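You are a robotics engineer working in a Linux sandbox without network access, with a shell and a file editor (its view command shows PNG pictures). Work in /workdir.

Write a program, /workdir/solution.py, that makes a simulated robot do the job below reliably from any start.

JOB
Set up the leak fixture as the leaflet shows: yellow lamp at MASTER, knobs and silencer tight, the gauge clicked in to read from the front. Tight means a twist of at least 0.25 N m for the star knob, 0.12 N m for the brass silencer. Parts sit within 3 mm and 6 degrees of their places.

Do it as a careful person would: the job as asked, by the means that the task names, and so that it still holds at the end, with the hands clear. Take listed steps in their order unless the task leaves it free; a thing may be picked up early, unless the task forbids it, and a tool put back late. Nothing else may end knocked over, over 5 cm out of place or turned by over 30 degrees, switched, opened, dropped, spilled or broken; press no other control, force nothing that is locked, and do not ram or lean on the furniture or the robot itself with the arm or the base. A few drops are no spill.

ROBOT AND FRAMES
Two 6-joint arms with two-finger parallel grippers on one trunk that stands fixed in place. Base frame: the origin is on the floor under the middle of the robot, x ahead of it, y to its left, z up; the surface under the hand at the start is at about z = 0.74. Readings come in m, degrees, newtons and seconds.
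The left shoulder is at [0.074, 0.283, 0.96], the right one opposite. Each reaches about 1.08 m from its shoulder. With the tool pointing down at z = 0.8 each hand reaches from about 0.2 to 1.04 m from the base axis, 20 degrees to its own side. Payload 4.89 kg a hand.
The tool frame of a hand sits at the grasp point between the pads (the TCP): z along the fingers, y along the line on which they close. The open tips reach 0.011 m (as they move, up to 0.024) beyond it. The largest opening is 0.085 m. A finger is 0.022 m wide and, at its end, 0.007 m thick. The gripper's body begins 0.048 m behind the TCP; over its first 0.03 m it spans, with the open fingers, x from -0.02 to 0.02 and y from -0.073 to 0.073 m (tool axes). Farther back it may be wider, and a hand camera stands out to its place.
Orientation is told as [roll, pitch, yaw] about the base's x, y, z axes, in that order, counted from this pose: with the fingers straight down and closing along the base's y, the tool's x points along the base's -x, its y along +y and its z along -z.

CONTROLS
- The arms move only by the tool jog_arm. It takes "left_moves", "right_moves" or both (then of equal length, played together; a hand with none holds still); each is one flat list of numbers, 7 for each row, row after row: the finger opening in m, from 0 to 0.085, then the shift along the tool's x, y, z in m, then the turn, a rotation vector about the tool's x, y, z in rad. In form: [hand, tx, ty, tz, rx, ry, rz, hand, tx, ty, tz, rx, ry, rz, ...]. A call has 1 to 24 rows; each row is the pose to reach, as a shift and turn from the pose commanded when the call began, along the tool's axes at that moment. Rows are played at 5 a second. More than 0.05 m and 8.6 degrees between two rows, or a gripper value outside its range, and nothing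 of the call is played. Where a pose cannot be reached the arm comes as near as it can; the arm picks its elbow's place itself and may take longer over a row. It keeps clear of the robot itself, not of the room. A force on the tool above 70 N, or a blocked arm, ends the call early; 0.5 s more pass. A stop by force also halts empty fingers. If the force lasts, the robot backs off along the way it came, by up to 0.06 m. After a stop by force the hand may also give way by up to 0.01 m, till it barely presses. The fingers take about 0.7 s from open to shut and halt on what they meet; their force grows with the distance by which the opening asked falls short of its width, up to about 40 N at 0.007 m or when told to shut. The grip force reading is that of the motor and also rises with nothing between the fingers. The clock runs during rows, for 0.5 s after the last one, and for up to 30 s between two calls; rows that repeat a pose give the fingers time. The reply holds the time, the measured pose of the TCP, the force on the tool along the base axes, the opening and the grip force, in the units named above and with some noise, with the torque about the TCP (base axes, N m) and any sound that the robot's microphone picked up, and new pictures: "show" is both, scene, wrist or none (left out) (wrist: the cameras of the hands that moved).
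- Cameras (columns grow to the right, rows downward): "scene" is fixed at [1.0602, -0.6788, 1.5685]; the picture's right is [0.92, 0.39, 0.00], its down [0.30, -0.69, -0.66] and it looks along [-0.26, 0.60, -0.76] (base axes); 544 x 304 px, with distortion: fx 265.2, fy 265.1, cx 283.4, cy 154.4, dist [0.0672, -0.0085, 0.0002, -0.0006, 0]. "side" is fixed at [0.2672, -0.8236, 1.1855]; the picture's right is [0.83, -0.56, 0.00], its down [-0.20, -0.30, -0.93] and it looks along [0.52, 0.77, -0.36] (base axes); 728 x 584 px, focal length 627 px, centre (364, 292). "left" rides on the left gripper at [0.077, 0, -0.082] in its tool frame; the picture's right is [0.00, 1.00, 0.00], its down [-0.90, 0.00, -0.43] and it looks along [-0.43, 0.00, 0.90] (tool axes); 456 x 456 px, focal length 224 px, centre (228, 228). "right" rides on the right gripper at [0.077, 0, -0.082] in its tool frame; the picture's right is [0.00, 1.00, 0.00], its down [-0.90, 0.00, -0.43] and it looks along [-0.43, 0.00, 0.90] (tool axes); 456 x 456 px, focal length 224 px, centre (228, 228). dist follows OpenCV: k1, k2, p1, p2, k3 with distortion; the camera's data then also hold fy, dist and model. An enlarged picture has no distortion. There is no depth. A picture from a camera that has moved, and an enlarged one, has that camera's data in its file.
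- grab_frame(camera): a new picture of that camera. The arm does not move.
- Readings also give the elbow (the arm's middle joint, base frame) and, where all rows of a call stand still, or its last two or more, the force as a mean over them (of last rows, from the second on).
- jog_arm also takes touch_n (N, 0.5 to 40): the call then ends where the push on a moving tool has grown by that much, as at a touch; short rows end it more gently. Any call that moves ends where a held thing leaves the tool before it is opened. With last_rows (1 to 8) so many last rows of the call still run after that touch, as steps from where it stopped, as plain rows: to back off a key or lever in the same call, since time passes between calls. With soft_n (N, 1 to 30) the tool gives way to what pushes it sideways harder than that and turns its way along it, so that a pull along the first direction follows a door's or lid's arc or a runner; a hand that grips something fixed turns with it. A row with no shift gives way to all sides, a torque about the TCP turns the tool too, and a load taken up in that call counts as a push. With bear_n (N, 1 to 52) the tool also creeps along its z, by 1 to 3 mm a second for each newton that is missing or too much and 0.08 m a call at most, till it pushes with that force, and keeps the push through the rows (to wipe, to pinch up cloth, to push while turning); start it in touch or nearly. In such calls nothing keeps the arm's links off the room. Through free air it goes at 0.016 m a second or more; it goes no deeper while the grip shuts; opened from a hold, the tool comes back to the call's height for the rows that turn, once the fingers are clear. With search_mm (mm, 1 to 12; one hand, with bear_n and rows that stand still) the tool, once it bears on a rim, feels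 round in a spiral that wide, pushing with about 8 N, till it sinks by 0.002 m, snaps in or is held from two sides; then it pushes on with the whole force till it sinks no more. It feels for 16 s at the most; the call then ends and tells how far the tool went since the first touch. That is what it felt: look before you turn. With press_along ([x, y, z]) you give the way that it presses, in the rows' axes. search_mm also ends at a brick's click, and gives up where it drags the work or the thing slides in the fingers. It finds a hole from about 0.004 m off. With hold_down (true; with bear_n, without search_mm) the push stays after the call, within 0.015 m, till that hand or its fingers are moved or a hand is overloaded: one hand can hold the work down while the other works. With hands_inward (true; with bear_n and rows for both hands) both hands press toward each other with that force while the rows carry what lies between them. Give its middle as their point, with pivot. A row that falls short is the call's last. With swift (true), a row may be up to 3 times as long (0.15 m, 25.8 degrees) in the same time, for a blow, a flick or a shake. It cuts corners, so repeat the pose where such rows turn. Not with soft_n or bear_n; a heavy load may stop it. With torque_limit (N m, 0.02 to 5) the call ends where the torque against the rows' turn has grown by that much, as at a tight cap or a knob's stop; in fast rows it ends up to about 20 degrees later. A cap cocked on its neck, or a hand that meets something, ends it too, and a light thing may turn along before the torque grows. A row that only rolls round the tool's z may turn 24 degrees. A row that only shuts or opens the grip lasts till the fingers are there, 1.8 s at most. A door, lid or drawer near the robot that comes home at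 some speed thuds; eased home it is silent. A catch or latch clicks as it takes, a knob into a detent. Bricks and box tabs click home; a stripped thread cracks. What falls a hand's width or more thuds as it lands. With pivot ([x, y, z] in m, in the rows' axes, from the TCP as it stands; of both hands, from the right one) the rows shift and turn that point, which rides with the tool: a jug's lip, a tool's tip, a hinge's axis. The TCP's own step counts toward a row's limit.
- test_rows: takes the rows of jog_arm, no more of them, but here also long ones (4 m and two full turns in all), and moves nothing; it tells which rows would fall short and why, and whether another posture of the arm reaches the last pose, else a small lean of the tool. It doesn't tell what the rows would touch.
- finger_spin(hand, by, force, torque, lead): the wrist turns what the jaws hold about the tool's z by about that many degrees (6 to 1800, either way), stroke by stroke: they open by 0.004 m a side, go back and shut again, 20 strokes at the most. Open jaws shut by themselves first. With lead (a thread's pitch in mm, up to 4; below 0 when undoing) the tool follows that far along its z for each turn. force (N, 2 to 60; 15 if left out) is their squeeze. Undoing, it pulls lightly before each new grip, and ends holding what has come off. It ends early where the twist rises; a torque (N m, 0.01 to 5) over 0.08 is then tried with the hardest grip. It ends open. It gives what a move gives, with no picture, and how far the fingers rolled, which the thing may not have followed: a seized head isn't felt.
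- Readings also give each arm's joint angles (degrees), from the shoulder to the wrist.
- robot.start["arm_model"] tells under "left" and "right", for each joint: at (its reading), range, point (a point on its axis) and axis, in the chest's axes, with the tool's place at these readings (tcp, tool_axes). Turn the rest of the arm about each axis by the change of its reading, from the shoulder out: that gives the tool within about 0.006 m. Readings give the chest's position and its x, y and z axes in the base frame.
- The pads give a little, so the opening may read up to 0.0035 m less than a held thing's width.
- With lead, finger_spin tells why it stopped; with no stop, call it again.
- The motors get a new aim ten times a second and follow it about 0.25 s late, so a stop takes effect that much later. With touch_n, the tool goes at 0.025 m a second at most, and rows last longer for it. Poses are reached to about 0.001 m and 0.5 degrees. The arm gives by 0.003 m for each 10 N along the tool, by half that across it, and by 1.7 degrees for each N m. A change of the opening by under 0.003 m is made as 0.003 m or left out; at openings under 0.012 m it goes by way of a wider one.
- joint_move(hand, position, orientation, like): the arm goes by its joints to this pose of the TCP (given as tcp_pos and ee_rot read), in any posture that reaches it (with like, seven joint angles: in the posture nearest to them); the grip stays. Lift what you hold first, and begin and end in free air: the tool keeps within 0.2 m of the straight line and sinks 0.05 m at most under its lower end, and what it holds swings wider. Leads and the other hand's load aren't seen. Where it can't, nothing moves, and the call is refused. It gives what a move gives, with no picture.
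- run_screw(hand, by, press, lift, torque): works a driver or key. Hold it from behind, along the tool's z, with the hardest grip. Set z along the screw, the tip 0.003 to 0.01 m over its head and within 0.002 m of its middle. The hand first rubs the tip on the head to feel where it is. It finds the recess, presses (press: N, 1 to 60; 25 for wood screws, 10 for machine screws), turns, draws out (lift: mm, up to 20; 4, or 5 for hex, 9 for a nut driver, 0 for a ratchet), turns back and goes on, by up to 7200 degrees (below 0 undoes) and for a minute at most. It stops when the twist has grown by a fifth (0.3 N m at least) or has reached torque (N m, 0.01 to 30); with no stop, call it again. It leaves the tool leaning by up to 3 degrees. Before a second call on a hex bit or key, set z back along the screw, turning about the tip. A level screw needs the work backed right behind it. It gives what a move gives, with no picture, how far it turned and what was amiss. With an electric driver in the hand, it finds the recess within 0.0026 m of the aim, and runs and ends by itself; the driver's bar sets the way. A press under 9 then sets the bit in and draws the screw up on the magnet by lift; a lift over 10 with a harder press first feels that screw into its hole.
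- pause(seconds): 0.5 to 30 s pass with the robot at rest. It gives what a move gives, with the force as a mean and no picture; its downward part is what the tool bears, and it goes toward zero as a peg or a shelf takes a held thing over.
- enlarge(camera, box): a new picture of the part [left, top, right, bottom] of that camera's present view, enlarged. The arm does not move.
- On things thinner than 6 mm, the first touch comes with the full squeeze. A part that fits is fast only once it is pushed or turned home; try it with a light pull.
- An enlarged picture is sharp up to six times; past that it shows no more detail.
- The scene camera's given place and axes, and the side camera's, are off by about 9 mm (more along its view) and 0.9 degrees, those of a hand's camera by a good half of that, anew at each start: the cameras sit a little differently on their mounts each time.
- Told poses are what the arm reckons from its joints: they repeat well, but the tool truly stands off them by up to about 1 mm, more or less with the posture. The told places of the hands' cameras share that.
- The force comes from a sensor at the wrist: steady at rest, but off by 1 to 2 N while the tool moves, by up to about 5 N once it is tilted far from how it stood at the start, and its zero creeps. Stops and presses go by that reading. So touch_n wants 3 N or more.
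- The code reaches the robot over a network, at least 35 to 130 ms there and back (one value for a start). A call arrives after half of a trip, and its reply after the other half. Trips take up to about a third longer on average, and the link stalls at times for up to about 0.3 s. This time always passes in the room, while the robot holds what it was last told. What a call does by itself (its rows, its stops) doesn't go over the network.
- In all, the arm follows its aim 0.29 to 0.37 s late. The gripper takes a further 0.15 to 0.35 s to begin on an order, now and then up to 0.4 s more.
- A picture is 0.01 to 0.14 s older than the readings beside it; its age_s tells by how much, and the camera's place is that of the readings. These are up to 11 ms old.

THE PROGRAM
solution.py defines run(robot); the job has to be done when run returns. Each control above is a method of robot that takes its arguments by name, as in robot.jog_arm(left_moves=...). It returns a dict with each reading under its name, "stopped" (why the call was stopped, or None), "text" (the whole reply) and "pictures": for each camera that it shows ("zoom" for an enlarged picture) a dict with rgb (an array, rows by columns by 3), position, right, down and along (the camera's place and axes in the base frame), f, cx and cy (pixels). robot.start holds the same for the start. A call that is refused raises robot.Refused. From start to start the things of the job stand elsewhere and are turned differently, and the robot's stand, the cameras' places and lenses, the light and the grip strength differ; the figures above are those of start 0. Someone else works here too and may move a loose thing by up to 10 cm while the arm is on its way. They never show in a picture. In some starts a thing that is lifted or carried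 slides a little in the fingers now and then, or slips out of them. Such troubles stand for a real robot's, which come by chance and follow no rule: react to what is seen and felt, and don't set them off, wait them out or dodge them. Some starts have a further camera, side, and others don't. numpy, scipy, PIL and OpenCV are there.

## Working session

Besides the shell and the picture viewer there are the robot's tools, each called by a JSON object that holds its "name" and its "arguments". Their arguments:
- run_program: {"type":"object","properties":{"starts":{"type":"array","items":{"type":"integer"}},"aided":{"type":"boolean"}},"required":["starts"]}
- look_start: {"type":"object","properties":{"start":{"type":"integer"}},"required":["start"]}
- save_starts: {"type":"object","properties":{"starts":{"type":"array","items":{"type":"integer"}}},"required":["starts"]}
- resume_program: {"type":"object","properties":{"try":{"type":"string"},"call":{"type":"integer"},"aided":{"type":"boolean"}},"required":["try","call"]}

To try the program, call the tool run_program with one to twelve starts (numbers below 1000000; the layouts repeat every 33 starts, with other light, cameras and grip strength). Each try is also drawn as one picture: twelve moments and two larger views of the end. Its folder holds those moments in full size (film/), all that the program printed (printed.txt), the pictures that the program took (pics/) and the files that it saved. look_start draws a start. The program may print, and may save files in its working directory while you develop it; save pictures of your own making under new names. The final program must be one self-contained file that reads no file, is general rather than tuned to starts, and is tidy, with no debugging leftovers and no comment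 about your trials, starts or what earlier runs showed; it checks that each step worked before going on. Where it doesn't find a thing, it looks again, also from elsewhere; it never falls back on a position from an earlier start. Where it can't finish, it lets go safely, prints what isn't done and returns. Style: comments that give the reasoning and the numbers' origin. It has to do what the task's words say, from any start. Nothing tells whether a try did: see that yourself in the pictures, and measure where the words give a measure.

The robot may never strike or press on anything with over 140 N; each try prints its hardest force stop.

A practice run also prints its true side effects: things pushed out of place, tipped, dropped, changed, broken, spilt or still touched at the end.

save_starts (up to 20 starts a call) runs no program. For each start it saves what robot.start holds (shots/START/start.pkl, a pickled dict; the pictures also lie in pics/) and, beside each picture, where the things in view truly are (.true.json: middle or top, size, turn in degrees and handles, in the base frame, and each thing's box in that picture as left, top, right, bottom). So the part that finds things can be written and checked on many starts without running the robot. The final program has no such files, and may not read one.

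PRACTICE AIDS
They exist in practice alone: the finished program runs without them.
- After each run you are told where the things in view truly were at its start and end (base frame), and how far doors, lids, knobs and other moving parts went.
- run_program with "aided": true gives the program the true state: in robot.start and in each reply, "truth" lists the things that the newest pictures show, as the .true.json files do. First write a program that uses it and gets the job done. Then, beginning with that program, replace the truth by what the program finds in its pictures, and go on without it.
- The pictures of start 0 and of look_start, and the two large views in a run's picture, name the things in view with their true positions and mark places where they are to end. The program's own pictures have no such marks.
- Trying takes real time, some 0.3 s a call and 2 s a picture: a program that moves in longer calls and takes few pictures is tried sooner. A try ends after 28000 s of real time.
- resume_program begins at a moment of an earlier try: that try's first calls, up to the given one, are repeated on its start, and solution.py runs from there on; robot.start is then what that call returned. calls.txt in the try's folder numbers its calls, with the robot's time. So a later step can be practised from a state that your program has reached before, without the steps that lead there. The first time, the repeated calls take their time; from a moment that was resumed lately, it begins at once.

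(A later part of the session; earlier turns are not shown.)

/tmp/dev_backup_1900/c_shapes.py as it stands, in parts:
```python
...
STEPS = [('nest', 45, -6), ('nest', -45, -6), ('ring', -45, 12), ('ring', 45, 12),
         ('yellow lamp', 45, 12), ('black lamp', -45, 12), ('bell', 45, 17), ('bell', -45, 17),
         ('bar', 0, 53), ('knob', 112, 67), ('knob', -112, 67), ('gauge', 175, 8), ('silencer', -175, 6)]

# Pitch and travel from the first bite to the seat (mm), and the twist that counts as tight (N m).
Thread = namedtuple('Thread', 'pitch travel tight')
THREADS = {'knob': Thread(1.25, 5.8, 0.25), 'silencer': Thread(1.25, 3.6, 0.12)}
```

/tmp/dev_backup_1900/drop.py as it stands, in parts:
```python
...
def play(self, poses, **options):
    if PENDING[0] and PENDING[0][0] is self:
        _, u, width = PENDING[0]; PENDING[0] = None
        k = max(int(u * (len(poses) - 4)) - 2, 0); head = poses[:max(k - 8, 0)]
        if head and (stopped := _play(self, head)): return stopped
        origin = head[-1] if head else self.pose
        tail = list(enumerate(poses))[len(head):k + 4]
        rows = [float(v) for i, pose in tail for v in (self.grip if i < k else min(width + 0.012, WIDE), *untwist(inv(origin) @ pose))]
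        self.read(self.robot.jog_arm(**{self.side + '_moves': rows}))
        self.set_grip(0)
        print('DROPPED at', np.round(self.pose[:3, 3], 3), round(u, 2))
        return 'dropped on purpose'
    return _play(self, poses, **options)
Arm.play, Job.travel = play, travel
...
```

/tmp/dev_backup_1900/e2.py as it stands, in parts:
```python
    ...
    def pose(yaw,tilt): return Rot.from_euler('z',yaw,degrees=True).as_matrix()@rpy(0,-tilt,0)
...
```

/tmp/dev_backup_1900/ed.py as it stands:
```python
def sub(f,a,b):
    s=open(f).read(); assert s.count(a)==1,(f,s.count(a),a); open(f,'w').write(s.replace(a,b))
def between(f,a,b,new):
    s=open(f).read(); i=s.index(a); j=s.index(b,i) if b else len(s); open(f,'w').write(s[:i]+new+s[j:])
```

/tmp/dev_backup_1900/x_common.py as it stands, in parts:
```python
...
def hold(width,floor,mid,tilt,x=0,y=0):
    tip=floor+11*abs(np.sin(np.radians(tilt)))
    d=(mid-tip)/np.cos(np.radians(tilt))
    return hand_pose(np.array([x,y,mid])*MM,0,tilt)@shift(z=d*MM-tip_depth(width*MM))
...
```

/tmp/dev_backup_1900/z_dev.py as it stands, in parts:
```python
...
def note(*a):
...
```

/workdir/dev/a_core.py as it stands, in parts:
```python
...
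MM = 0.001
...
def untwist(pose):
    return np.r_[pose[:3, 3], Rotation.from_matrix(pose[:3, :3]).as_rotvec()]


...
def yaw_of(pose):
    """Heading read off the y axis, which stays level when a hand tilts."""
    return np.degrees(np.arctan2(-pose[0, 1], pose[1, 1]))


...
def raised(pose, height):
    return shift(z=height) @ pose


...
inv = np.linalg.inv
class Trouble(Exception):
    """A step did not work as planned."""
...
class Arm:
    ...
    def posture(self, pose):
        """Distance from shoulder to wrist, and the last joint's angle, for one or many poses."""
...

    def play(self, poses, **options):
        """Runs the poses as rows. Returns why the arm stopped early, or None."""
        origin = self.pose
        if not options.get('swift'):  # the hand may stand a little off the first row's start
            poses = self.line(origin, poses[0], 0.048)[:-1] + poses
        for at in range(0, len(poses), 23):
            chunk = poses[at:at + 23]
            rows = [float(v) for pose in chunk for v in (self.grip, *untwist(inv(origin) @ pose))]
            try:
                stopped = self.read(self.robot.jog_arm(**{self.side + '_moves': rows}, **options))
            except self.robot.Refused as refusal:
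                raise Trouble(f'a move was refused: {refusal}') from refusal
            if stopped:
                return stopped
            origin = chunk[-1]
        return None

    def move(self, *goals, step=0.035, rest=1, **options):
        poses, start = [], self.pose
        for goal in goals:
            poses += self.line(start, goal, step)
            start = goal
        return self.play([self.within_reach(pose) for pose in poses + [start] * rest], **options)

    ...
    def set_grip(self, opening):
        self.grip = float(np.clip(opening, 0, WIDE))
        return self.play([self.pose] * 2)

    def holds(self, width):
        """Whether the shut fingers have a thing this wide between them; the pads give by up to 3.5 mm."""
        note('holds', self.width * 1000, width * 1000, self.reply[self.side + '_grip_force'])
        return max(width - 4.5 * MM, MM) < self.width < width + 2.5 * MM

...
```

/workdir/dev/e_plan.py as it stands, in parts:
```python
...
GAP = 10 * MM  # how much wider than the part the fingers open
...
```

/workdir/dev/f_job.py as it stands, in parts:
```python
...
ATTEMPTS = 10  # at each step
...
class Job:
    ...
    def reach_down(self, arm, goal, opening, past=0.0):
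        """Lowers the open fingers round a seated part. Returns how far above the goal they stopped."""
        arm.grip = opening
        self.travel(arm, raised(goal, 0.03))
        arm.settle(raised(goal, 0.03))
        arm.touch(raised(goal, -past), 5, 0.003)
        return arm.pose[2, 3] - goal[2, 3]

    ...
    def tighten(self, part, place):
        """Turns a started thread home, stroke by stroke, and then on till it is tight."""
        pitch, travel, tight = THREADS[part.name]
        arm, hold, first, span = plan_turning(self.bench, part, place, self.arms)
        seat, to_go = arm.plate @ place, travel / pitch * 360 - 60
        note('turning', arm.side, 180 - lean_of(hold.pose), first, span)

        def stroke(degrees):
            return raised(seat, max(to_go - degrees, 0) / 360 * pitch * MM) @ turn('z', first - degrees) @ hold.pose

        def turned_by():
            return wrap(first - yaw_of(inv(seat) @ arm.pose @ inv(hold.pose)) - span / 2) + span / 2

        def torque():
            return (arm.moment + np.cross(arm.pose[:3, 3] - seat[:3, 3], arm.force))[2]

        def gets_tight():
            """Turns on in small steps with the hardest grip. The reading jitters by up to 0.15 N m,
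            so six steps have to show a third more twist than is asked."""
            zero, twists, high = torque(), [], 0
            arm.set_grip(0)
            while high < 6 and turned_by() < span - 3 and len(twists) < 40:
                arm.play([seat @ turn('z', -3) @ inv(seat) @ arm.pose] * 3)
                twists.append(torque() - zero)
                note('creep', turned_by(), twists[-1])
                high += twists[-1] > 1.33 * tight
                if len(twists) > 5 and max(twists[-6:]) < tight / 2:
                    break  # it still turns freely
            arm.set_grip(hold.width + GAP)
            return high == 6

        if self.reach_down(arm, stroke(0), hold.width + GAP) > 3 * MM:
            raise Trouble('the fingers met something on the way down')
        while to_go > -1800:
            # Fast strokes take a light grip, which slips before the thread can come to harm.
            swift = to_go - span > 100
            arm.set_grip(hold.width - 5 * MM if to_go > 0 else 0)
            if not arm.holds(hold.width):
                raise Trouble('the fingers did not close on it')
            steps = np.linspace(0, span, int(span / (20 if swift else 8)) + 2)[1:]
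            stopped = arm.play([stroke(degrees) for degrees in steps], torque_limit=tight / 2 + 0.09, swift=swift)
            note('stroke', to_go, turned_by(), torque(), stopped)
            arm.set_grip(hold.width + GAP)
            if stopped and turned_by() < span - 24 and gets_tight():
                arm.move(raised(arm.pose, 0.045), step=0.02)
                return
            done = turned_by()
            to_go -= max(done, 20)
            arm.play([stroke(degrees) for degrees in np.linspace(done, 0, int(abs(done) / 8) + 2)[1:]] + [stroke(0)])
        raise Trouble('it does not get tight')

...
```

View /tmp/a.png

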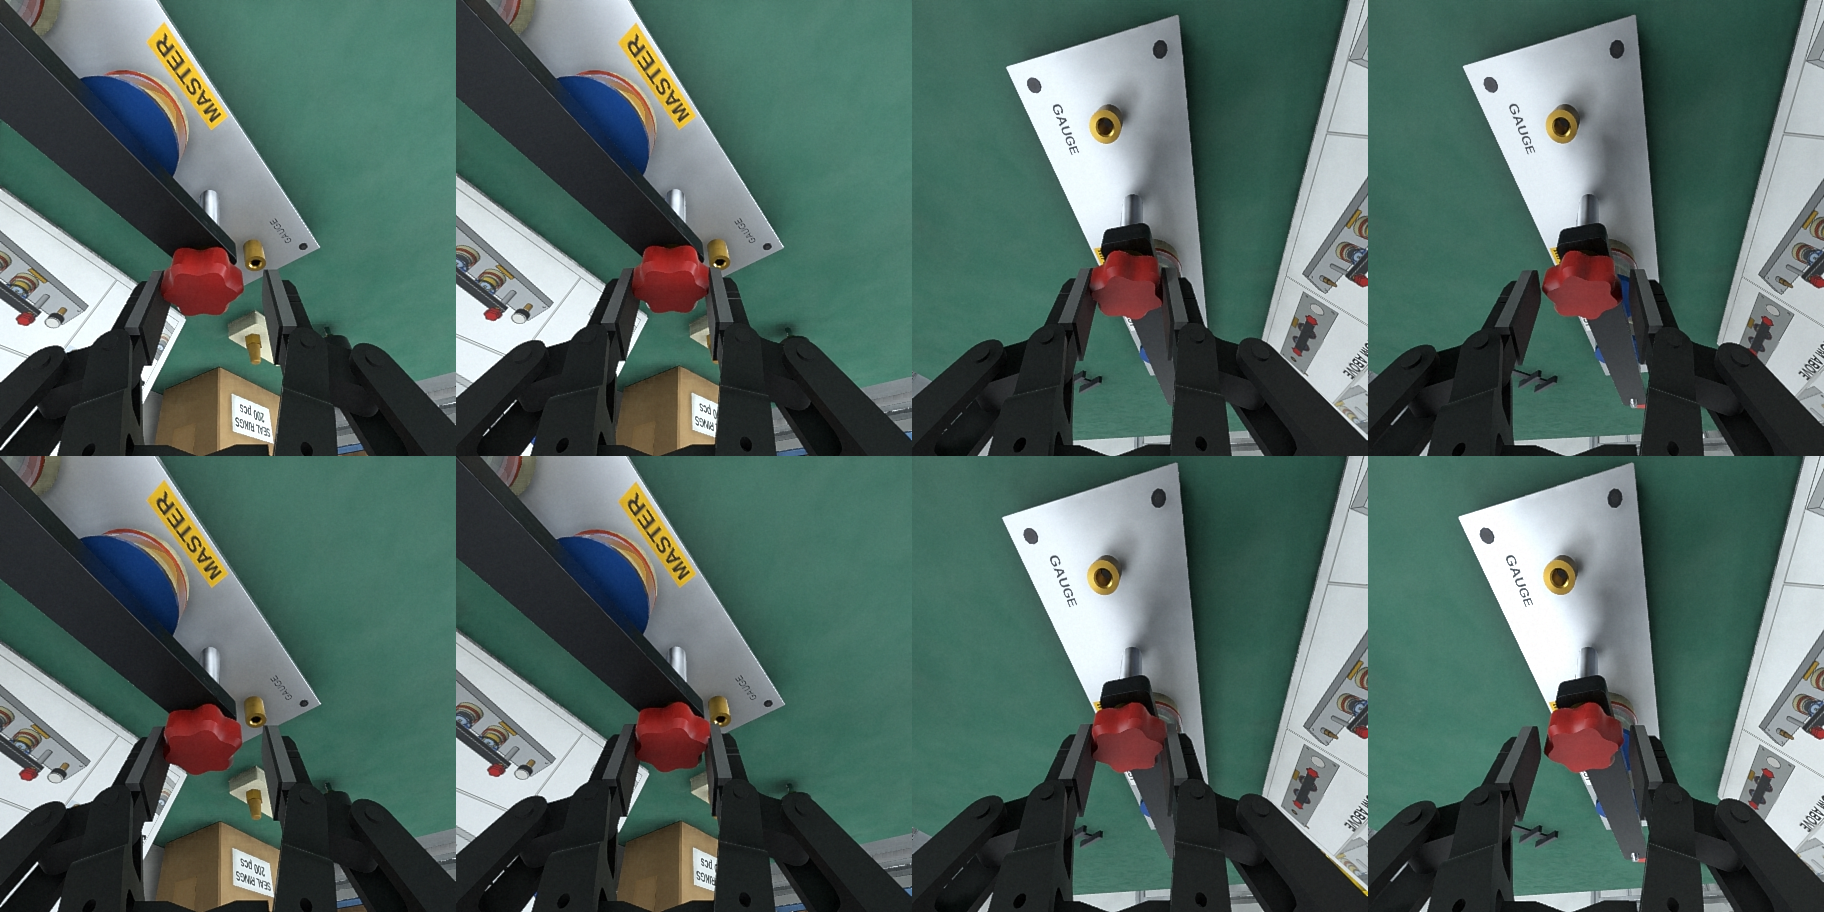

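View /workdir/runs/027_start18/film.png

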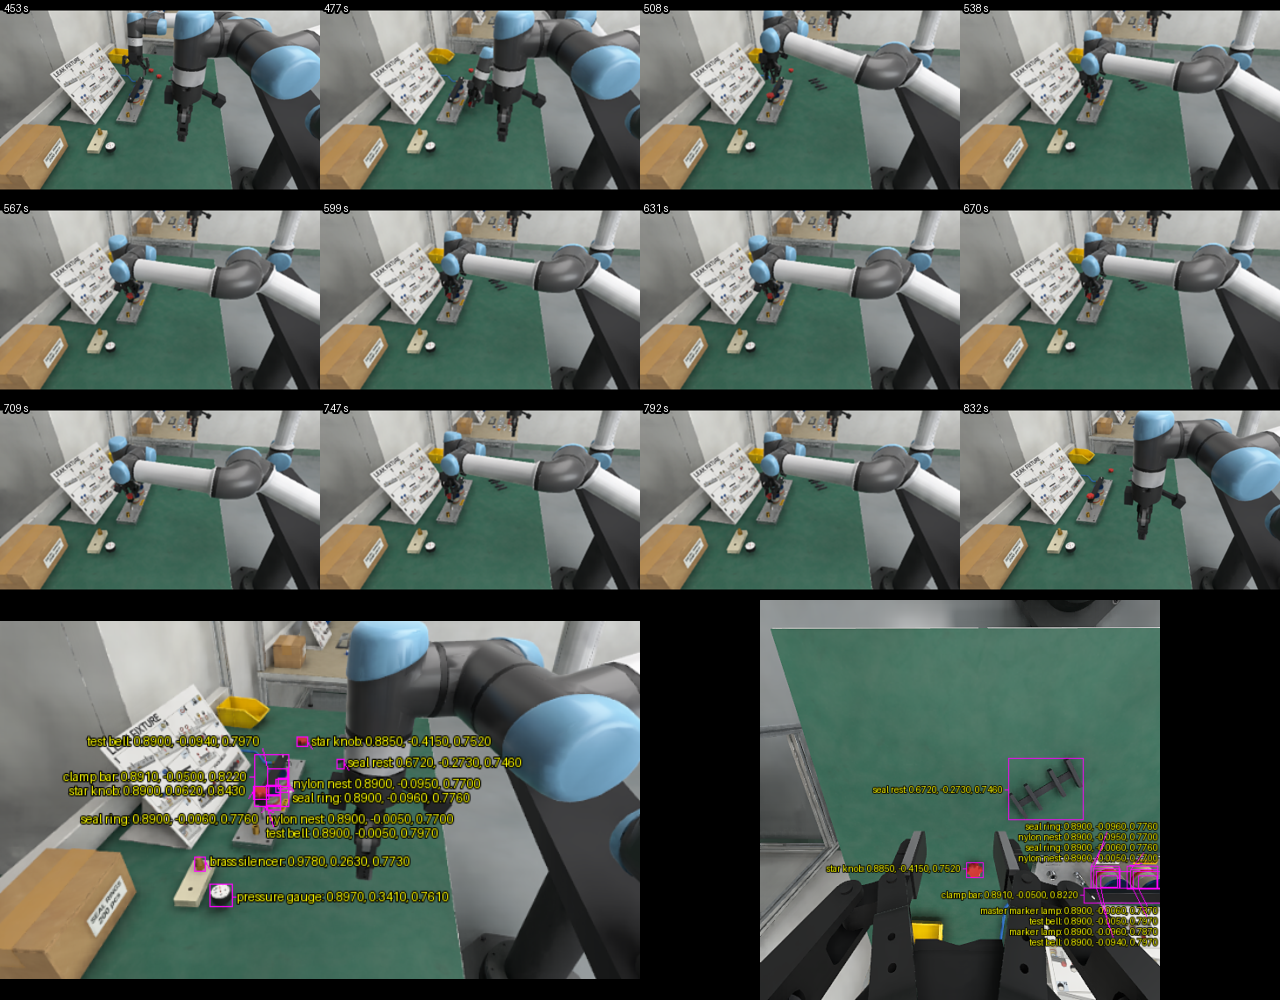

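```bash
cd /workdir/dev; cat > r.py <<'E'
RESUME=('025_start18',9); ATTEMPTS=1; del STEPS[10:]
_p=Arm.play; _t=Job.tighten; ON=[0]
def pl(self,poses,**o):
    r=_p(self,poses,**o)
    if ON[0]:
        ON[0]+=1
        e=untwist(inv(poses[-1])@self.pose)
        print(len(poses),'grip',round(self.grip*1000),round(self.width*1000,1),'yaw',round(yaw_of(self.pose)),'p',np.round(self.pose[:3,3]*1000,1),'err',np.round(e[:3]*1000,1),np.round(np.degrees(e[3:]),1),'F',self.force,'st',np.round(self.posture(poses[-1]),3),self.reply[self.side+'_joint angles'],self.reply['text'][:0])
        if len(poses)>10: print('     ',self.reply['text'][:400].replace('\n',' | '))
        if ON[0]>24: raise SystemExit
    return r
def tg(self,*a): ON[0]=1; _t(self,*a)
Arm.play=pl; Job.tighten=tg
E
./mk r.py
```

```text
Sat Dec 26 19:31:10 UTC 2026
```

{"name": "resume_program", "arguments": {"try": "025_start18", "call": 233, "aided": true}}

```text
start 18: the program ran to its end; ended at 569 s after 49 calls; force stops 0; side effects: none; picture: runs/028_start18/film.png
truly, at the start (base frame, m): nylon nest middle [0.609, 0.16, 0.755], turned -131.0 degrees; seal ring middle [0.645, -0.237, 0.754], turned -54.0 degrees; master marker lamp middle [0.786, -0.147, 0.753], turned -17.0 degrees; test bell middle [0.915, 0.439, 0.758], turned 124.0 degrees; nylon nest middle [0.699, 0.158, 0.755], turned 91.0 degrees; seal ring middle [0.698, -0.309, 0.754], turned -54.0 degrees; marker lamp middle [0.787, 0.026, 0.753], turned -164.0 degrees; test bell middle [0.827, 0.259, 0.758], turned -53.0 degrees; clamp bar middle [0.622, -0.115, 0.747], turned 24.0 degrees; star knob middle [0.811, -0.337, 0.752], turned -96.0 degrees; star knob middle [0.885, -0.415, 0.752], turned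 -111.0 degrees; pressure gauge middle [0.897, 0.341, 0.761], turned 73.0 degrees; brass silencer middle [0.978, 0.263, 0.773], turned -85.0 degrees; seal rest middle [0.672, -0.273, 0.746], turned -54.0 degrees
truly, at the end (base frame, m): nylon nest middle [0.89, -0.005, 0.77], turned -132.0 degrees; seal ring middle [0.89, -0.006, 0.776], turned -31.0 degrees; master marker lamp middle [0.89, -0.006, 0.787], turned 1.0 degrees; test bell middle [0.89, -0.005, 0.797], turned 142.0 degrees; nylon nest middle [0.89, -0.095, 0.77], turned 97.0 degrees; seal ring middle [0.89, -0.096, 0.776], turned -32.0 degrees; marker lamp middle [0.89, -0.096, 0.787], turned -152.0 degrees; test bell middle [0.89, -0.094, 0.797], turned -114.0 degrees; clamp bar middle [0.891, -0.05, 0.822], turned 90.0 degrees; star knob middle [0.89, 0.062, 0.845], turned 94.0 degrees; star knob middle [0.885, -0.415, 0.752], turned -111.0 degrees; pressure gauge middle [0.897, 0.341, 0.761], turned 73.0 degrees; brass silencer middle [0.978, 0.263, 0.773], turned -85.0 degrees; leaflet middle [1.125, -0.023, 0.873], turned -92.0 degrees; fittings holder middle [0.975, 0.299, 0.75], turned -85.0 degrees; seal rest middle [0.672, -0.273, 0.746], turned -54.0 degrees
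79.1, -90.2] 
[542.0] stroke 1298.01 156.06 0.04 None 
2 grip 47 46.7 yaw -102 p [889.5  58.3 867.2] err [-0.2  0.   0. ] [-0.   0.1 -0. ] F [ 0.88 -0.34 -0.36] st [  0.801 -90.132] [12.1, 68.5, 0.0, 23.0, 91.4, 79.2, -90.1] 
21 grip 47 46.7 yaw 54 p [892.2  68.2 867.7] err [-5.8  2.4  0.8] [ 0.1 -0.4 -0.1] F [0.9 0.  0.1] st [ 0.799 70.905] [17.0, 67.6, 0.0, 25.7, 96.8, 99.8, 70.6] 
      t: 549.3 | left_tcp_pos: [0.8922, 0.0682, 0.8677] | left_ee_rot: [-0.1, -10.4, 53.9] | left_contact_force: [0.9, 0.0, 0.1] | left_moment: [0.01, 0.13, 0.02] | left_width: 0.0467 | left_grip_force: 0.1 | left_joint angles: [17.0, 67.6, 0.0, 25.7, 96.8, 99.8, 70.6] | left_elbow: [0.4339, 0.298, 1.1219] | right_tcp_pos: [0.5981, -0.4488, 1.0399] | right_ee_rot: [-0.2, 0.0, -0.2] | right_contact_force: [0.5, -0.4, 0.0] | rig
2 grip 32 36.0 yaw 54 p [893.8  67.1 868.3] err [-0.2 -1.9 -0.6] [ 0.2 -0.1 -0.1] F [ 5.29 -2.04 -0.09] st [ 0.797 70.605] [17.1, 67.8, 0.0, 25.1, 96.7, 99.8, 70.7] 
8 grip 32 36.0 yaw -102 p [889.3  58.5 867.7] err [-5.7 -1.   0.2] [ 0.  -0.6  0.2] F [  1.2 -12.4   1.8] st [  0.801 -90.195] [12.2, 68.4, 0.0, 23.2, 91.6, 79.4, -90.2] 
[554.4] stroke 1141.95 156.24 0.06 None 
2 grip 47 46.7 yaw -102 p [889.3  58.3 867.6] err [-0.2  0.   0.1] [-0.1  0.1  0. ] F [ 0.3   0.53 -0.04] st [  0.8   -90.232] [12.2, 68.4, 0.0, 23.2, 91.6, 79.5, -90.2] 
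21 grip 47 46.7 yaw 54 p [891.   68.5 865.2] err [-5.   3.6  2.6] [-0.6 -0.4 -0.2] F [1.  0.7 0.2] st [ 0.799 70.905] [17.1, 68.2, 0.0, 24.7, 95.7, 100.1, 70.9] 
      t: 561.6 | left_tcp_pos: [0.891, 0.0685, 0.8652] | left_ee_rot: [0.6, -10.4, 54.0] | left_contact_force: [1.0, 0.7, 0.2] | left_moment: [-0.09, 0.15, 0.02] | left_width: 0.0467 | left_grip_force: 0.1 | left_joint angles: [17.1, 68.2, 0.0, 24.7, 95.7, 100.1, 70.9] | left_elbow: [0.4351, 0.2971, 1.1179] | right_tcp_pos: [0.5981, -0.4488, 1.0399] | right_ee_rot: [-0.2, 0.0, -0.2] | right_contact_force: [0.8, -0.3, -0.1] | r
2 grip 32 36.5 yaw 54 p [893.1  66.5 866.8] err [ 0.1 -2.9 -1.7] [ 0.5 -0.1 -0.1] F [ 6.25 -2.97 -0.31] st [ 0.798 70.891] [17.1, 68.4, 0.0, 24.1, 95.8, 100.0, 71.0] 
8 grip 32 36.0 yaw -102 p [889.4  58.9 866.5] err [-5.2 -1.   0.8] [ 0.1 -0.6 -0.1] F [  1.6 -14.2   1.1] st [  0.801 -90.195] [12.1, 68.5, 0.0, 23.2, 91.6, 79.4, -90.0] 
[566.9] stroke 985.73 155.96 0.06 None 
2 grip 47 46.7 yaw -102 p [889.4  58.9 866.5] err [-0.  0.  0.] [-0. -0.  0.] F [0.77 0.51 0.25] st [  0.8   -89.972] [12.1, 68.6, 0.0, 23.0, 91.4, 79.4, -90.0]
```

```bash
cd /workdir; cut -c1-330 runs/028_start18/printed.txt | tail -42
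```

```text
   [485.5] right p=[889.4  60.5 869.2] w=36.8 gf=36.7 F=[-0.1  1.8  1. ] M=[ 0.11 -0.03  0.02] stop=stopped in row 4 (right hand): the force on the tool changed by as much as was asked; the  heard=None
[485.5] above its depth -0.22 
[485.5] above its depth -0.22 
   [489.6] right p=[888.3  62.2 868.9] w=36.8 gf=36.7 F=[ 0.5  0.2 -0.1] M=[0.19 0.01 0.08] stop=stopped in row 4 (right hand): the force on the tool changed by as much as was asked; the  heard=None
[489.6] pull True 0.00 
[494.4] turning left 10.00 54 156 
29 grip 47 47.7 yaw 0 p [ 598.  -449.  1039.8] err [2.  1.  0.2] [0.2 0.  0.2] F [ 0.38 -0.66  0.15] st [ 0.532 17.525] [-17.4, 5.8, 0.0, 99.1, 104.9, 90.2, -17.2] 
      t: 501.8 | left_tcp_pos: [0.6007, 0.45, 1.0414] | left_ee_rot: [0.2, 0.3, -0.3] | left_contact_force: [0.3, 0.3, -0.2] | left_mean force: [0.25, 0.56, -0.36] | left_moment: [-0.05, 0.03, 0.0] | left_width: 0.0851 | left_grip_force: 0.0 | left_joint angles: [-17.4, 6.3, 0.0, 98.3, 104.4, 90.3, -17.7] | left_elbow: [0.106, 0
26 grip 47 47.2 yaw 54 p [890.4  62.3 899.1] err [-0.   0.4 -0. ] [-0.  -0.  -0.1] F [0.4 0.1 0. ] st [ 0.805 70.905] [17.3, 67.9, 0.0, 20.3, 91.5, 99.5, 70.9] 
      t: 509.1 | left_tcp_pos: [0.8904, 0.0623, 0.8991] | left_ee_rot: [0.0, -10.0, 53.9] | left_contact_force: [0.4, 0.1, 0.0] | left_moment: [0.0, 0.04, 0.02] | left_width: 0.0472 | left_grip_force: 0.0 | left_joint angles: [17.3, 67.9, 0.0, 20.3, 91.5, 99.5, 70.9] | left_elbow: [0.4339, 0.296, 1.1201] | right_tcp_pos: [0.5982
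3 grip 47 47.2 yaw 54 p [891.3  61.3 899.2] err [ 0.2 -0.9 -0.1] [ 0.1 -0.  -0.1] F [0.48 0.89 0.1 ] st [ 0.805 70.905] [17.4, 68.5, 0.0, 19.2, 91.0, 99.5, 71.0] 
3 grip 47 47.2 yaw 54 p [890.5  62.3 899.2] err [-0.1  0.3 -0.1] [ 0.1 -0.  -0.1] F [0.44 0.51 0.21] st [ 0.805 70.905] [17.3, 67.9, 0.0, 20.4, 91.6, 99.5, 70.9] 
12 grip 47 47.2 yaw 54 p [890.2  62.3 869. ] err [0.1 0.5 0.1] [ 0.1 -0.  -0.1] F [ 1.3  0.7 -0.5] st [ 0.799 70.905] [17.3, 67.9, 0.0, 24.8, 96.0, 99.5, 70.9] 
      t: 514.9 | left_tcp_pos: [0.8902, 0.0623, 0.869] | left_ee_rot: [-0.1, -10.0, 53.9] | left_contact_force: [1.3, 0.7, -0.5] | left_moment: [-0.09, 0.18, 0.02] | left_width: 0.0472 | left_grip_force: 0.2 | left_joint angles: [17.3, 67.9, 0.0, 24.8, 96.0, 99.5, 70.9] | left_elbow: [0.4342, 0.2961, 1.12] | right_tcp_pos: [0.59
2 grip 32 36.8 yaw 54 p [890.3  62.2 869.3] err [-0.  -0.1 -0.3] [-0.  0.  0.] F [ 1.5   0.65 -0.38] st [ 0.798 70.934] [17.3, 67.9, 0.0, 24.7, 95.9, 99.5, 70.9] 
8 grip 32 36.8 yaw -103 p [890.2  61.9 868.7] err [-2.2 -0.9  0.2] [ 0.2 -0.1  0.3] F [-3.7 -4.2  1.7] st [  0.801 -90.195] [12.1, 68.5, 0.0, 22.7, 91.1, 79.8, -90.4] 
[518.7] stroke 1610.40 156.36 0.03 None 
2 grip 47 47.7 yaw -103 p [890.1  61.8 868.6] err [-0.1 -0.1  0.1] [-0.1 -0.1  0.1] F [0.54 0.63 0.58] st [  0.801 -90.445] [12.1, 68.5, 0.0, 22.9, 91.2, 79.8, -90.6] 
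21 grip 47 47.7 yaw 54 p [892.2  64.1 868.4] err [-2.5 -0.   0.6] [-0.5 -0.3 -0.1] F [ 1.4  1.3 -0.2] st [ 0.799 70.905] [17.3, 69.0, 0.0, 22.5, 94.4, 99.9, 71.0] 
      t: 525.8 | left_tcp_pos: [0.8922, 0.0641, 0.8684] | left_ee_rot: [0.5, -10.3, 53.9] | left_contact_force: [1.4, 1.3, -0.2] | left_moment: [-0.17, 0.2, 0.01] | left_width: 0.0477 | left_grip_force: 0.1 | left_joint angles: [17.3, 69.0, 0.0, 22.5, 94.4, 99.9, 71.0] | left_elbow: [0.4369, 0.295, 1.112] | right_tcp_pos: [0.598
2 grip 32 36.8 yaw 54 p [891.9  64.2 868.7] err [ 0.   0.3 -0.3] [-0.1  0.  -0. ] F [1.1  1.15 0.89] st [ 0.801 70.994] [17.3, 69.1, 0.0, 22.4, 94.2, 99.9, 71.1] 
8 grip 32 36.8 yaw -102 p [889.8  59.4 868. ] err [-4.6 -0.7  0.8] [-0.  -0.5 -0.1] F [-6.5 -6.1  2.6] st [  0.801 -90.195] [12.1, 68.4, 0.0, 23.1, 91.6, 79.5, -89.9] 
[529.9] stroke 1453.96 155.94 0.03 None 
2 grip 47 46.7 yaw -102 p [889.7  59.3 867.9] err [-0.1 -0.1  0.1] [ 0. -0.  0.] F [ 0.87  0.97 -0.38] st [  0.8   -89.964] [12.1, 68.3, 0.0, 23.4, 91.7, 79.5, -90.0] 
21 grip 47 46.7 yaw 54 p [893.2  66.6 867.5] err [-5.   0.7  1.4] [-0.1 -0.6 -0.1] F [ 0.7  0.7 -0.1] st [ 0.799 70.905] [17.2, 68.3, 0.0, 24.3, 96.0, 100.0, 70.8] 
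      t: 537.0 | left_tcp_pos: [0.8932, 0.0666, 0.8675] | left_ee_rot: [0.1, -10.6, 53.9] | left_contact_force: [0.7, 0.7, -0.1] | left_moment: [-0.1, 0.1, 0.01] | left_width: 0.0467 | left_grip_force: 0.1 | left_joint angles: [17.2, 68.3, 0.0, 24.3, 96.0, 100.0, 70.8] | left_elbow: [0.4349, 0.2973, 1.1172] | right_tcp_pos: [0.5
2 grip 32 36.5 yaw 54 p [893.4  66.3 867.7] err [ 0.1 -0.3 -0.2] [ 0.  -0.   0.1] F [1.26 0.17 0.28] st [ 0.799 70.777] [17.2, 68.3, 0.0, 24.1, 95.9, 100.0, 70.7] 
8 grip 32 36.0 yaw -102 p [889.5  58.5 867.2] err [-5.5 -0.8  1.2] [ 0.1 -0.9  0. ] F [  2.3 -14.5  -0.4] st [  0.801 -90.195] [12.1, 68.4, 0.0, 23.3, 91.6, 79.1, -90.2] 
[542.0] stroke 1298.01 156.06 0.04 None 
2 grip 47 46.7 yaw -102 p [889.5  58.3 867.2] err [-0.2  0.   0. ] [-0.   0.1 -0. ] F [ 0.88 -0.34 -0.36] st [  0.801 -90.132] [12.1, 68.5, 0.0, 23.0, 91.4, 79.2, -90.1] 
21 grip 47 46.7 yaw 54 p [892.2  68.2 867.7] err [-5.8  2.4  0.8] [ 0.1 -0.4 -0.1] F [0.9 0.  0.1] st [ 0.799 70.905] [17.0, 67.6, 0.0, 25.7, 96.8, 99.8, 70.6] 
      t: 549.3 | left_tcp_pos: [0.8922, 0.0682, 0.8677] | left_ee_rot: [-0.1, -10.4, 53.9] | left_contact_force: [0.9, 0.0, 0.1] | left_moment: [0.01, 0.13, 0.02] | left_width: 0.0467 | left_grip_force: 0.1 | left_joint angles: [17.0, 67.6, 0.0, 25.7, 96.8, 99.8, 70.6] | left_elbow: [0.4339, 0.298, 1.1219] | right_tcp_pos: [0.59
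2 grip 32 36.0 yaw 54 p [893.8  67.1 868.3] err [-0.2 -1.9 -0.6] [ 0.2 -0.1 -0.1] F [ 5.29 -2.04 -0.09] st [ 0.797 70.605] [17.1, 67.8, 0.0, 25.1, 96.7, 99.8, 70.7] 
8 grip 32 36.0 yaw -102 p [889.3  58.5 867.7] err [-5.7 -1.   0.2] [ 0.  -0.6  0.2] F [  1.2 -12.4   1.8] st [  0.801 -90.195] [12.2, 68.4, 0.0, 23.2, 91.6, 79.4, -90.2] 
[554.4] stroke 1141.95 156.24 0.06 None 
2 grip 47 46.7 yaw -102 p [889.3  58.3 867.6] err [-0.2  0.   0.1] [-0.1  0.1  0. ] F [ 0.3   0.53 -0.04] st [  0.8   -90.232] [12.2, 68.4, 0.0, 23.2, 91.6, 79.5, -90.2] 
21 grip 47 46.7 yaw 54 p [891.   68.5 865.2] err [-5.   3.6  2.6] [-0.6 -0.4 -0.2] F [1.  0.7 0.2] st [ 0.799 70.905] [17.1, 68.2, 0.0, 24.7, 95.7, 100.1, 70.9] 
      t: 561.6 | left_tcp_pos: [0.891, 0.0685, 0.8652] | left_ee_rot: [0.6, -10.4, 54.0] | left_contact_force: [1.0, 0.7, 0.2] | left_moment: [-0.09, 0.15, 0.02] | left_width: 0.0467 | left_grip_force: 0.1 | left_joint angles: [17.1, 68.2, 0.0, 24.7, 95.7, 100.1, 70.9] | left_elbow: [0.4351, 0.2971, 1.1179] | right_tcp_pos: [0.5
2 grip 32 36.5 yaw 54 p [893.1  66.5 866.8] err [ 0.1 -2.9 -1.7] [ 0.5 -0.1 -0.1] F [ 6.25 -2.97 -0.31] st [ 0.798 70.891] [17.1, 68.4, 0.0, 24.1, 95.8, 100.0, 71.0] 
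8 grip 32 36.0 yaw -102 p [889.4  58.9 866.5] err [-5.2 -1.   0.8] [ 0.1 -0.6 -0.1] F [  1.6 -14.2   1.1] st [  0.801 -90.195] [12.1, 68.5, 0.0, 23.2, 91.6, 79.4, -90.0] 
[566.9] stroke 985.73 155.96 0.06 None 
2 grip 47 46.7 yaw -102 p [889.4  58.9 866.5] err [-0.  0.  0.] [-0. -0.  0.] F [0.77 0.51 0.25] st [  0.8   -89.972] [12.1, 68.6, 0.0, 23.0, 91.4, 79.4, -90.0] 
```

```bash
cd /workdir/dev; cat > /tmp/e.py <<'E'
import sys; sys.path.insert(0,'/workdir/dev')
from ed import *
sub('a_core.py','''    def play(self, poses, **options):
        """Runs the poses as rows. Returns why the arm stopped early, or None."""
        origin = self.pose
''','''    def play(self, poses, origin=None, **options):
        """Runs the poses as rows. Returns why the arm stopped early, or None.

        Rows count from the pose last commanded. That is the measured one while the hand is free or has just
        been stopped; of a hand that is held off its aim it has to be given as the origin."""
        origin = self.pose if origin is None else origin
''')
sub('c_shapes.py','''# Pitch and travel from the first bite to the seat (mm), and the twist that counts as tight (N m).
Thread = namedtuple('Thread', 'pitch travel tight')
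THREADS = {'knob': Thread(1.25, 5.8, 0.25), 'silencer': Thread(1.25, 3.6, 0.12)}''','''# Pitch, travel from the first bite to the seat, and the opening at which the fingers swing clear round the
# corners (mm); the twist that counts as tight (N m).
Thread = namedtuple('Thread', 'pitch travel clear tight')
THREADS = {'knob': Thread(1.25, 5.8, 53, 0.25), 'silencer': Thread(1.25, 3.6, 32, 0.12)}''')
sub('f_job.py','pitch, travel, tight = THREADS','pitch, travel, clear, tight = THREADS')
sub('f_job.py','''            arm.set_grip(hold.width + GAP)
            return high == 6

        if self.reach_down(arm, stroke(0), hold.width + GAP) > 3 * MM:''','''            arm.set_grip(clear * MM)
            return high == 6

        if self.reach_down(arm, stroke(0), clear * MM) > 3 * MM:''')
between('f_job.py','''            swift = to_go - span > 100''','''        raise Trouble('it does not get tight')''','''            swift, aim = to_go - span > 100, arm.pose
            arm.set_grip(hold.width - 5 * MM if to_go > 0 else 0)
            if not arm.holds(hold.width):
                raise Trouble('the fingers did not close on it')
            steps = np.linspace(0, span, int(span / (20 if swift else 8)) + 2)[1:]
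            stopped = arm.play([stroke(degrees) for degrees in steps], aim, torque_limit=tight / 2 + 0.09, swift=swift)
            note('stroke', to_go, turned_by(), torque(), stopped)
            arm.set_grip(clear * MM)
            if stopped and turned_by() < span - 24 and gets_tight():
                arm.move(raised(arm.pose, 0.045), step=0.02)
                return
            done, aim = turned_by(), arm.pose if stopped else stroke(span)
            to_go -= max(done, 20)
            steps = np.linspace(done, 0, int(abs(done) / 20) + 2)[1:]
            if arm.play([stroke(degrees) for degrees in (*steps, 0)], aim, swift=True):
                raise Trouble('the fingers met something as they swung back')
''')
E
python3 /tmp/e.py; cat > r.py <<'E'
RESUME=('025_start18',9); ATTEMPTS=1; del STEPS[10:]
_p=Arm.play; _t=Job.tighten; ON=[0]
def pl(self,poses,*a,**o):
    r=_p(self,poses,*a,**o)
    if ON[0]:
        e=untwist(inv(poses[-1])@self.pose)
        print(len(poses),'grip',round(self.grip*1000),round(self.width*1000,1),'yaw',round(yaw_of(self.pose)),'p',np.round(self.pose[:3,3]*1000,1),'err',np.round(e[:3]*1000,1),np.round(np.degrees(e[3:]),1),'F',self.force)
    return r
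def tg(self,*a): ON[0]=1; _t(self,*a)
Arm.play=pl; Job.tighten=tg
E
./mk r.py; sed -i 's/def play(self, poses, \*\*options):/def play(self, poses, *a, **options):/; s/return _play(self, poses, \*\*options)/return _play(self, poses, *a, **options)/' drop.py
```

```text
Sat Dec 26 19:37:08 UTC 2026
```

{"name": "resume_program", "arguments": {"try": "025_start18", "call": 233, "aided": true}}

```text
start 18: the program ran to its end; ended at 646 s after 94 calls; force stops 0; side effects: none; picture: runs/029_start18/film.png
truly, at the start (base frame, m): nylon nest middle [0.609, 0.16, 0.755], turned -131.0 degrees; seal ring middle [0.645, -0.237, 0.754], turned -54.0 degrees; master marker lamp middle [0.786, -0.147, 0.753], turned -17.0 degrees; test bell middle [0.915, 0.439, 0.758], turned 124.0 degrees; nylon nest middle [0.699, 0.158, 0.755], turned 91.0 degrees; seal ring middle [0.698, -0.309, 0.754], turned -54.0 degrees; marker lamp middle [0.787, 0.026, 0.753], turned -164.0 degrees; test bell middle [0.827, 0.259, 0.758], turned -53.0 degrees; clamp bar middle [0.622, -0.115, 0.747], turned 24.0 degrees; star knob middle [0.811, -0.337, 0.752], turned -96.0 degrees; star knob middle [0.885, -0.415, 0.752], turned -111.0 degrees; pressure gauge middle [0.897, 0.341, 0.761], turned 73.0 degrees; brass silencer middle [0.978, 0.263, 0.773], turned -85.0 degrees; seal rest middle [0.672, -0.273, 0.746], turned -54.0 degrees
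truly, at the end (base frame, m): nylon nest middle [0.89, -0.005, 0.77], turned -132.0 degrees; seal ring middle [0.89, -0.006, 0.776], turned -31.0 degrees; master marker lamp middle [0.89, -0.006, 0.787], turned 1.0 degrees; test bell middle [0.89, -0.005, 0.797], turned 142.0 degrees; nylon nest middle [0.89, -0.095, 0.77], turned 97.0 degrees; seal ring middle [0.89, -0.096, 0.776], turned -32.0 degrees; marker lamp middle [0.89, -0.096, 0.787], turned -152.0 degrees; test bell middle [0.89, -0.094, 0.797], turned -114.0 degrees; clamp bar middle [0.891, -0.05, 0.822], turned 90.0 degrees; star knob middle [0.89, 0.062, 0.841], turned 94.0 degrees; star knob middle [0.885, -0.415, 0.752], turned -111.0 degrees; pressure gauge middle [0.897, 0.341, 0.761], turned 73.0 degrees; brass silencer middle [0.978, 0.263, 0.773], turned -85.0 degrees; seal rest middle [0.672, -0.273, 0.746], turned -54.0 degrees
 the amount  
2 grip 53 53.6 yaw 25 p [890.8  62.  863.5] err [ 0.  -0.1 -0. ] [-0.1  0.  -0.6] F [1.3  1.13 0.05]
2 grip 0 36.8 yaw 25 p [890.8  62.1 863.7] err [-0.1  0.1 -0.2] [-0. -0. -0.] F [1.32 0.87 0.21]
3 grip 0 36.8 yaw 22 p [890.8  62.  863.7] err [ 0.  -0.1 -0. ] [-0.1 -0.1 -0.3] F [ 2.1  -0.08  1.01]
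[616.4] creep 31.87 0.24 
3 grip 0 36.8 yaw 19 p [890.8  62.1 863.7] err [-0.1  0.1  0. ] [ 0.   0.  -0.3] F [ 1.51 -0.34  0.78]
[617.8] creep 34.59 0.14 
3 grip 0 36.8 yaw 16 p [890.8  62.  863.7] err [-0.  -0.1 -0. ] [-0.  0. -0.] F [2.11 0.03 0.76]
[619.1] creep 37.59 0.14 
3 grip 0 36.8 yaw 13 p [890.7  62.  863.6] err [ 0.1 -0.   0.1] [0. 0. 0.] F [0.92 0.39 0.16]
[620.4] creep 40.59 0.30 
3 grip 0 36.8 yaw 10 p [890.7  62.  863.6] err [-0. -0.  0.] [-0.  -0.1 -0.1] F [ 1.06 -0.07  0.15]
[621.8] creep 43.49 0.45 
3 grip 0 36.8 yaw 7 p [890.7  62.  863.4] err [-0.  -0.   0.2] [ 0.1 -0.   0.2] F [ 1.52 -0.31  0.64]
[623.1] creep 46.71 0.22 
3 grip 0 36.8 yaw 5 p [890.8  61.9 863.4] err [-0.1 -0.1  0. ] [-0.1  0.  -0.4] F [1.24 0.69 0.18]
[624.4] creep 49.31 0.20 
3 grip 0 36.5 yaw 1 p [890.7  61.9 863.4] err [ 0. -0. -0.] [-0.1 -0.1  0.2] F [ 0.92 -0.12  0.15]
[625.8] creep 52.49 0.50 
3 grip 0 36.0 yaw -2 p [890.7  61.9 863.4] err [-0.1 -0.   0. ] [0.1 0.4 0.3] F [0.88 0.3  0.51]
[627.1] creep 55.79 0.23 
3 grip 0 36.0 yaw -4 p [890.7  61.9 863.4] err [-0.1 -0.   0. ] [-0.1 -0.1 -0.5] F [ 1.77 -0.1   0.78]
[628.5] creep 58.29 0.41 
3 grip 0 35.5 yaw -8 p [890.6  61.8 863.4] err [ 0.  -0.1 -0. ] [ 0.  -0.1  0.1] F [1.02 0.65 1.09]
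[629.8] creep 61.39 0.52 
3 grip 0 36.0 yaw -10 p [890.6  61.9 863.3] err [-0.   0.1  0.1] [ 0.1  0.  -0.2] F [0.61 0.61 0.69]
[631.2] creep 64.21 0.37 
3 grip 0 36.0 yaw -13 p [890.5  61.9 863.3] err [ 0. -0. -0.] [ 0.1 -0.1 -0.1] F [-0.37  0.21  0.38]
[632.5] creep 67.13 0.39 
2 grip 53 53.6 yaw -14 p [890.5  61.9 863.3] err [-0. -0.  0.] [0.2 0.1 1.1] F [0.79 0.94 0.56]
4 grip 53 53.6 yaw -14 p [890.2  62.  908.8] err [ 0.2  0.  -0.5] [ 0.  -0.1 -0. ] F [1.  0.6 0.4]
7 grip 85 85.1 yaw -14 p [876.2  66.5 930.7] err [-0.1 -0.2  0.1] [-0.5 -0.   0. ] F [ 1.19  0.79 -0.36]
[637.9] check knob [-1.  -0.5 -0.1] [ 0.4  0.9 63.7] 0.90 0 1.12 | truth-believed [-1.3 -0.9 -1.1] yaw 94.0 tilt 0
The fixture is set up.
24 grip 85 85.1 yaw 0 p [ 600.2  450.2 1039.3] err [-0.2  0.2  0.7] [ 0.5  0.2 -0.1] F [ 0.84 -0.16 -1.01]
6 grip 47 47.7 yaw 0 p [ 600.2 -450.2 1040.1] err [-0.2 -0.2 -0.1] [-0.1  0.1  0.1] F [ 0.7  -0.5  -0.09]
```

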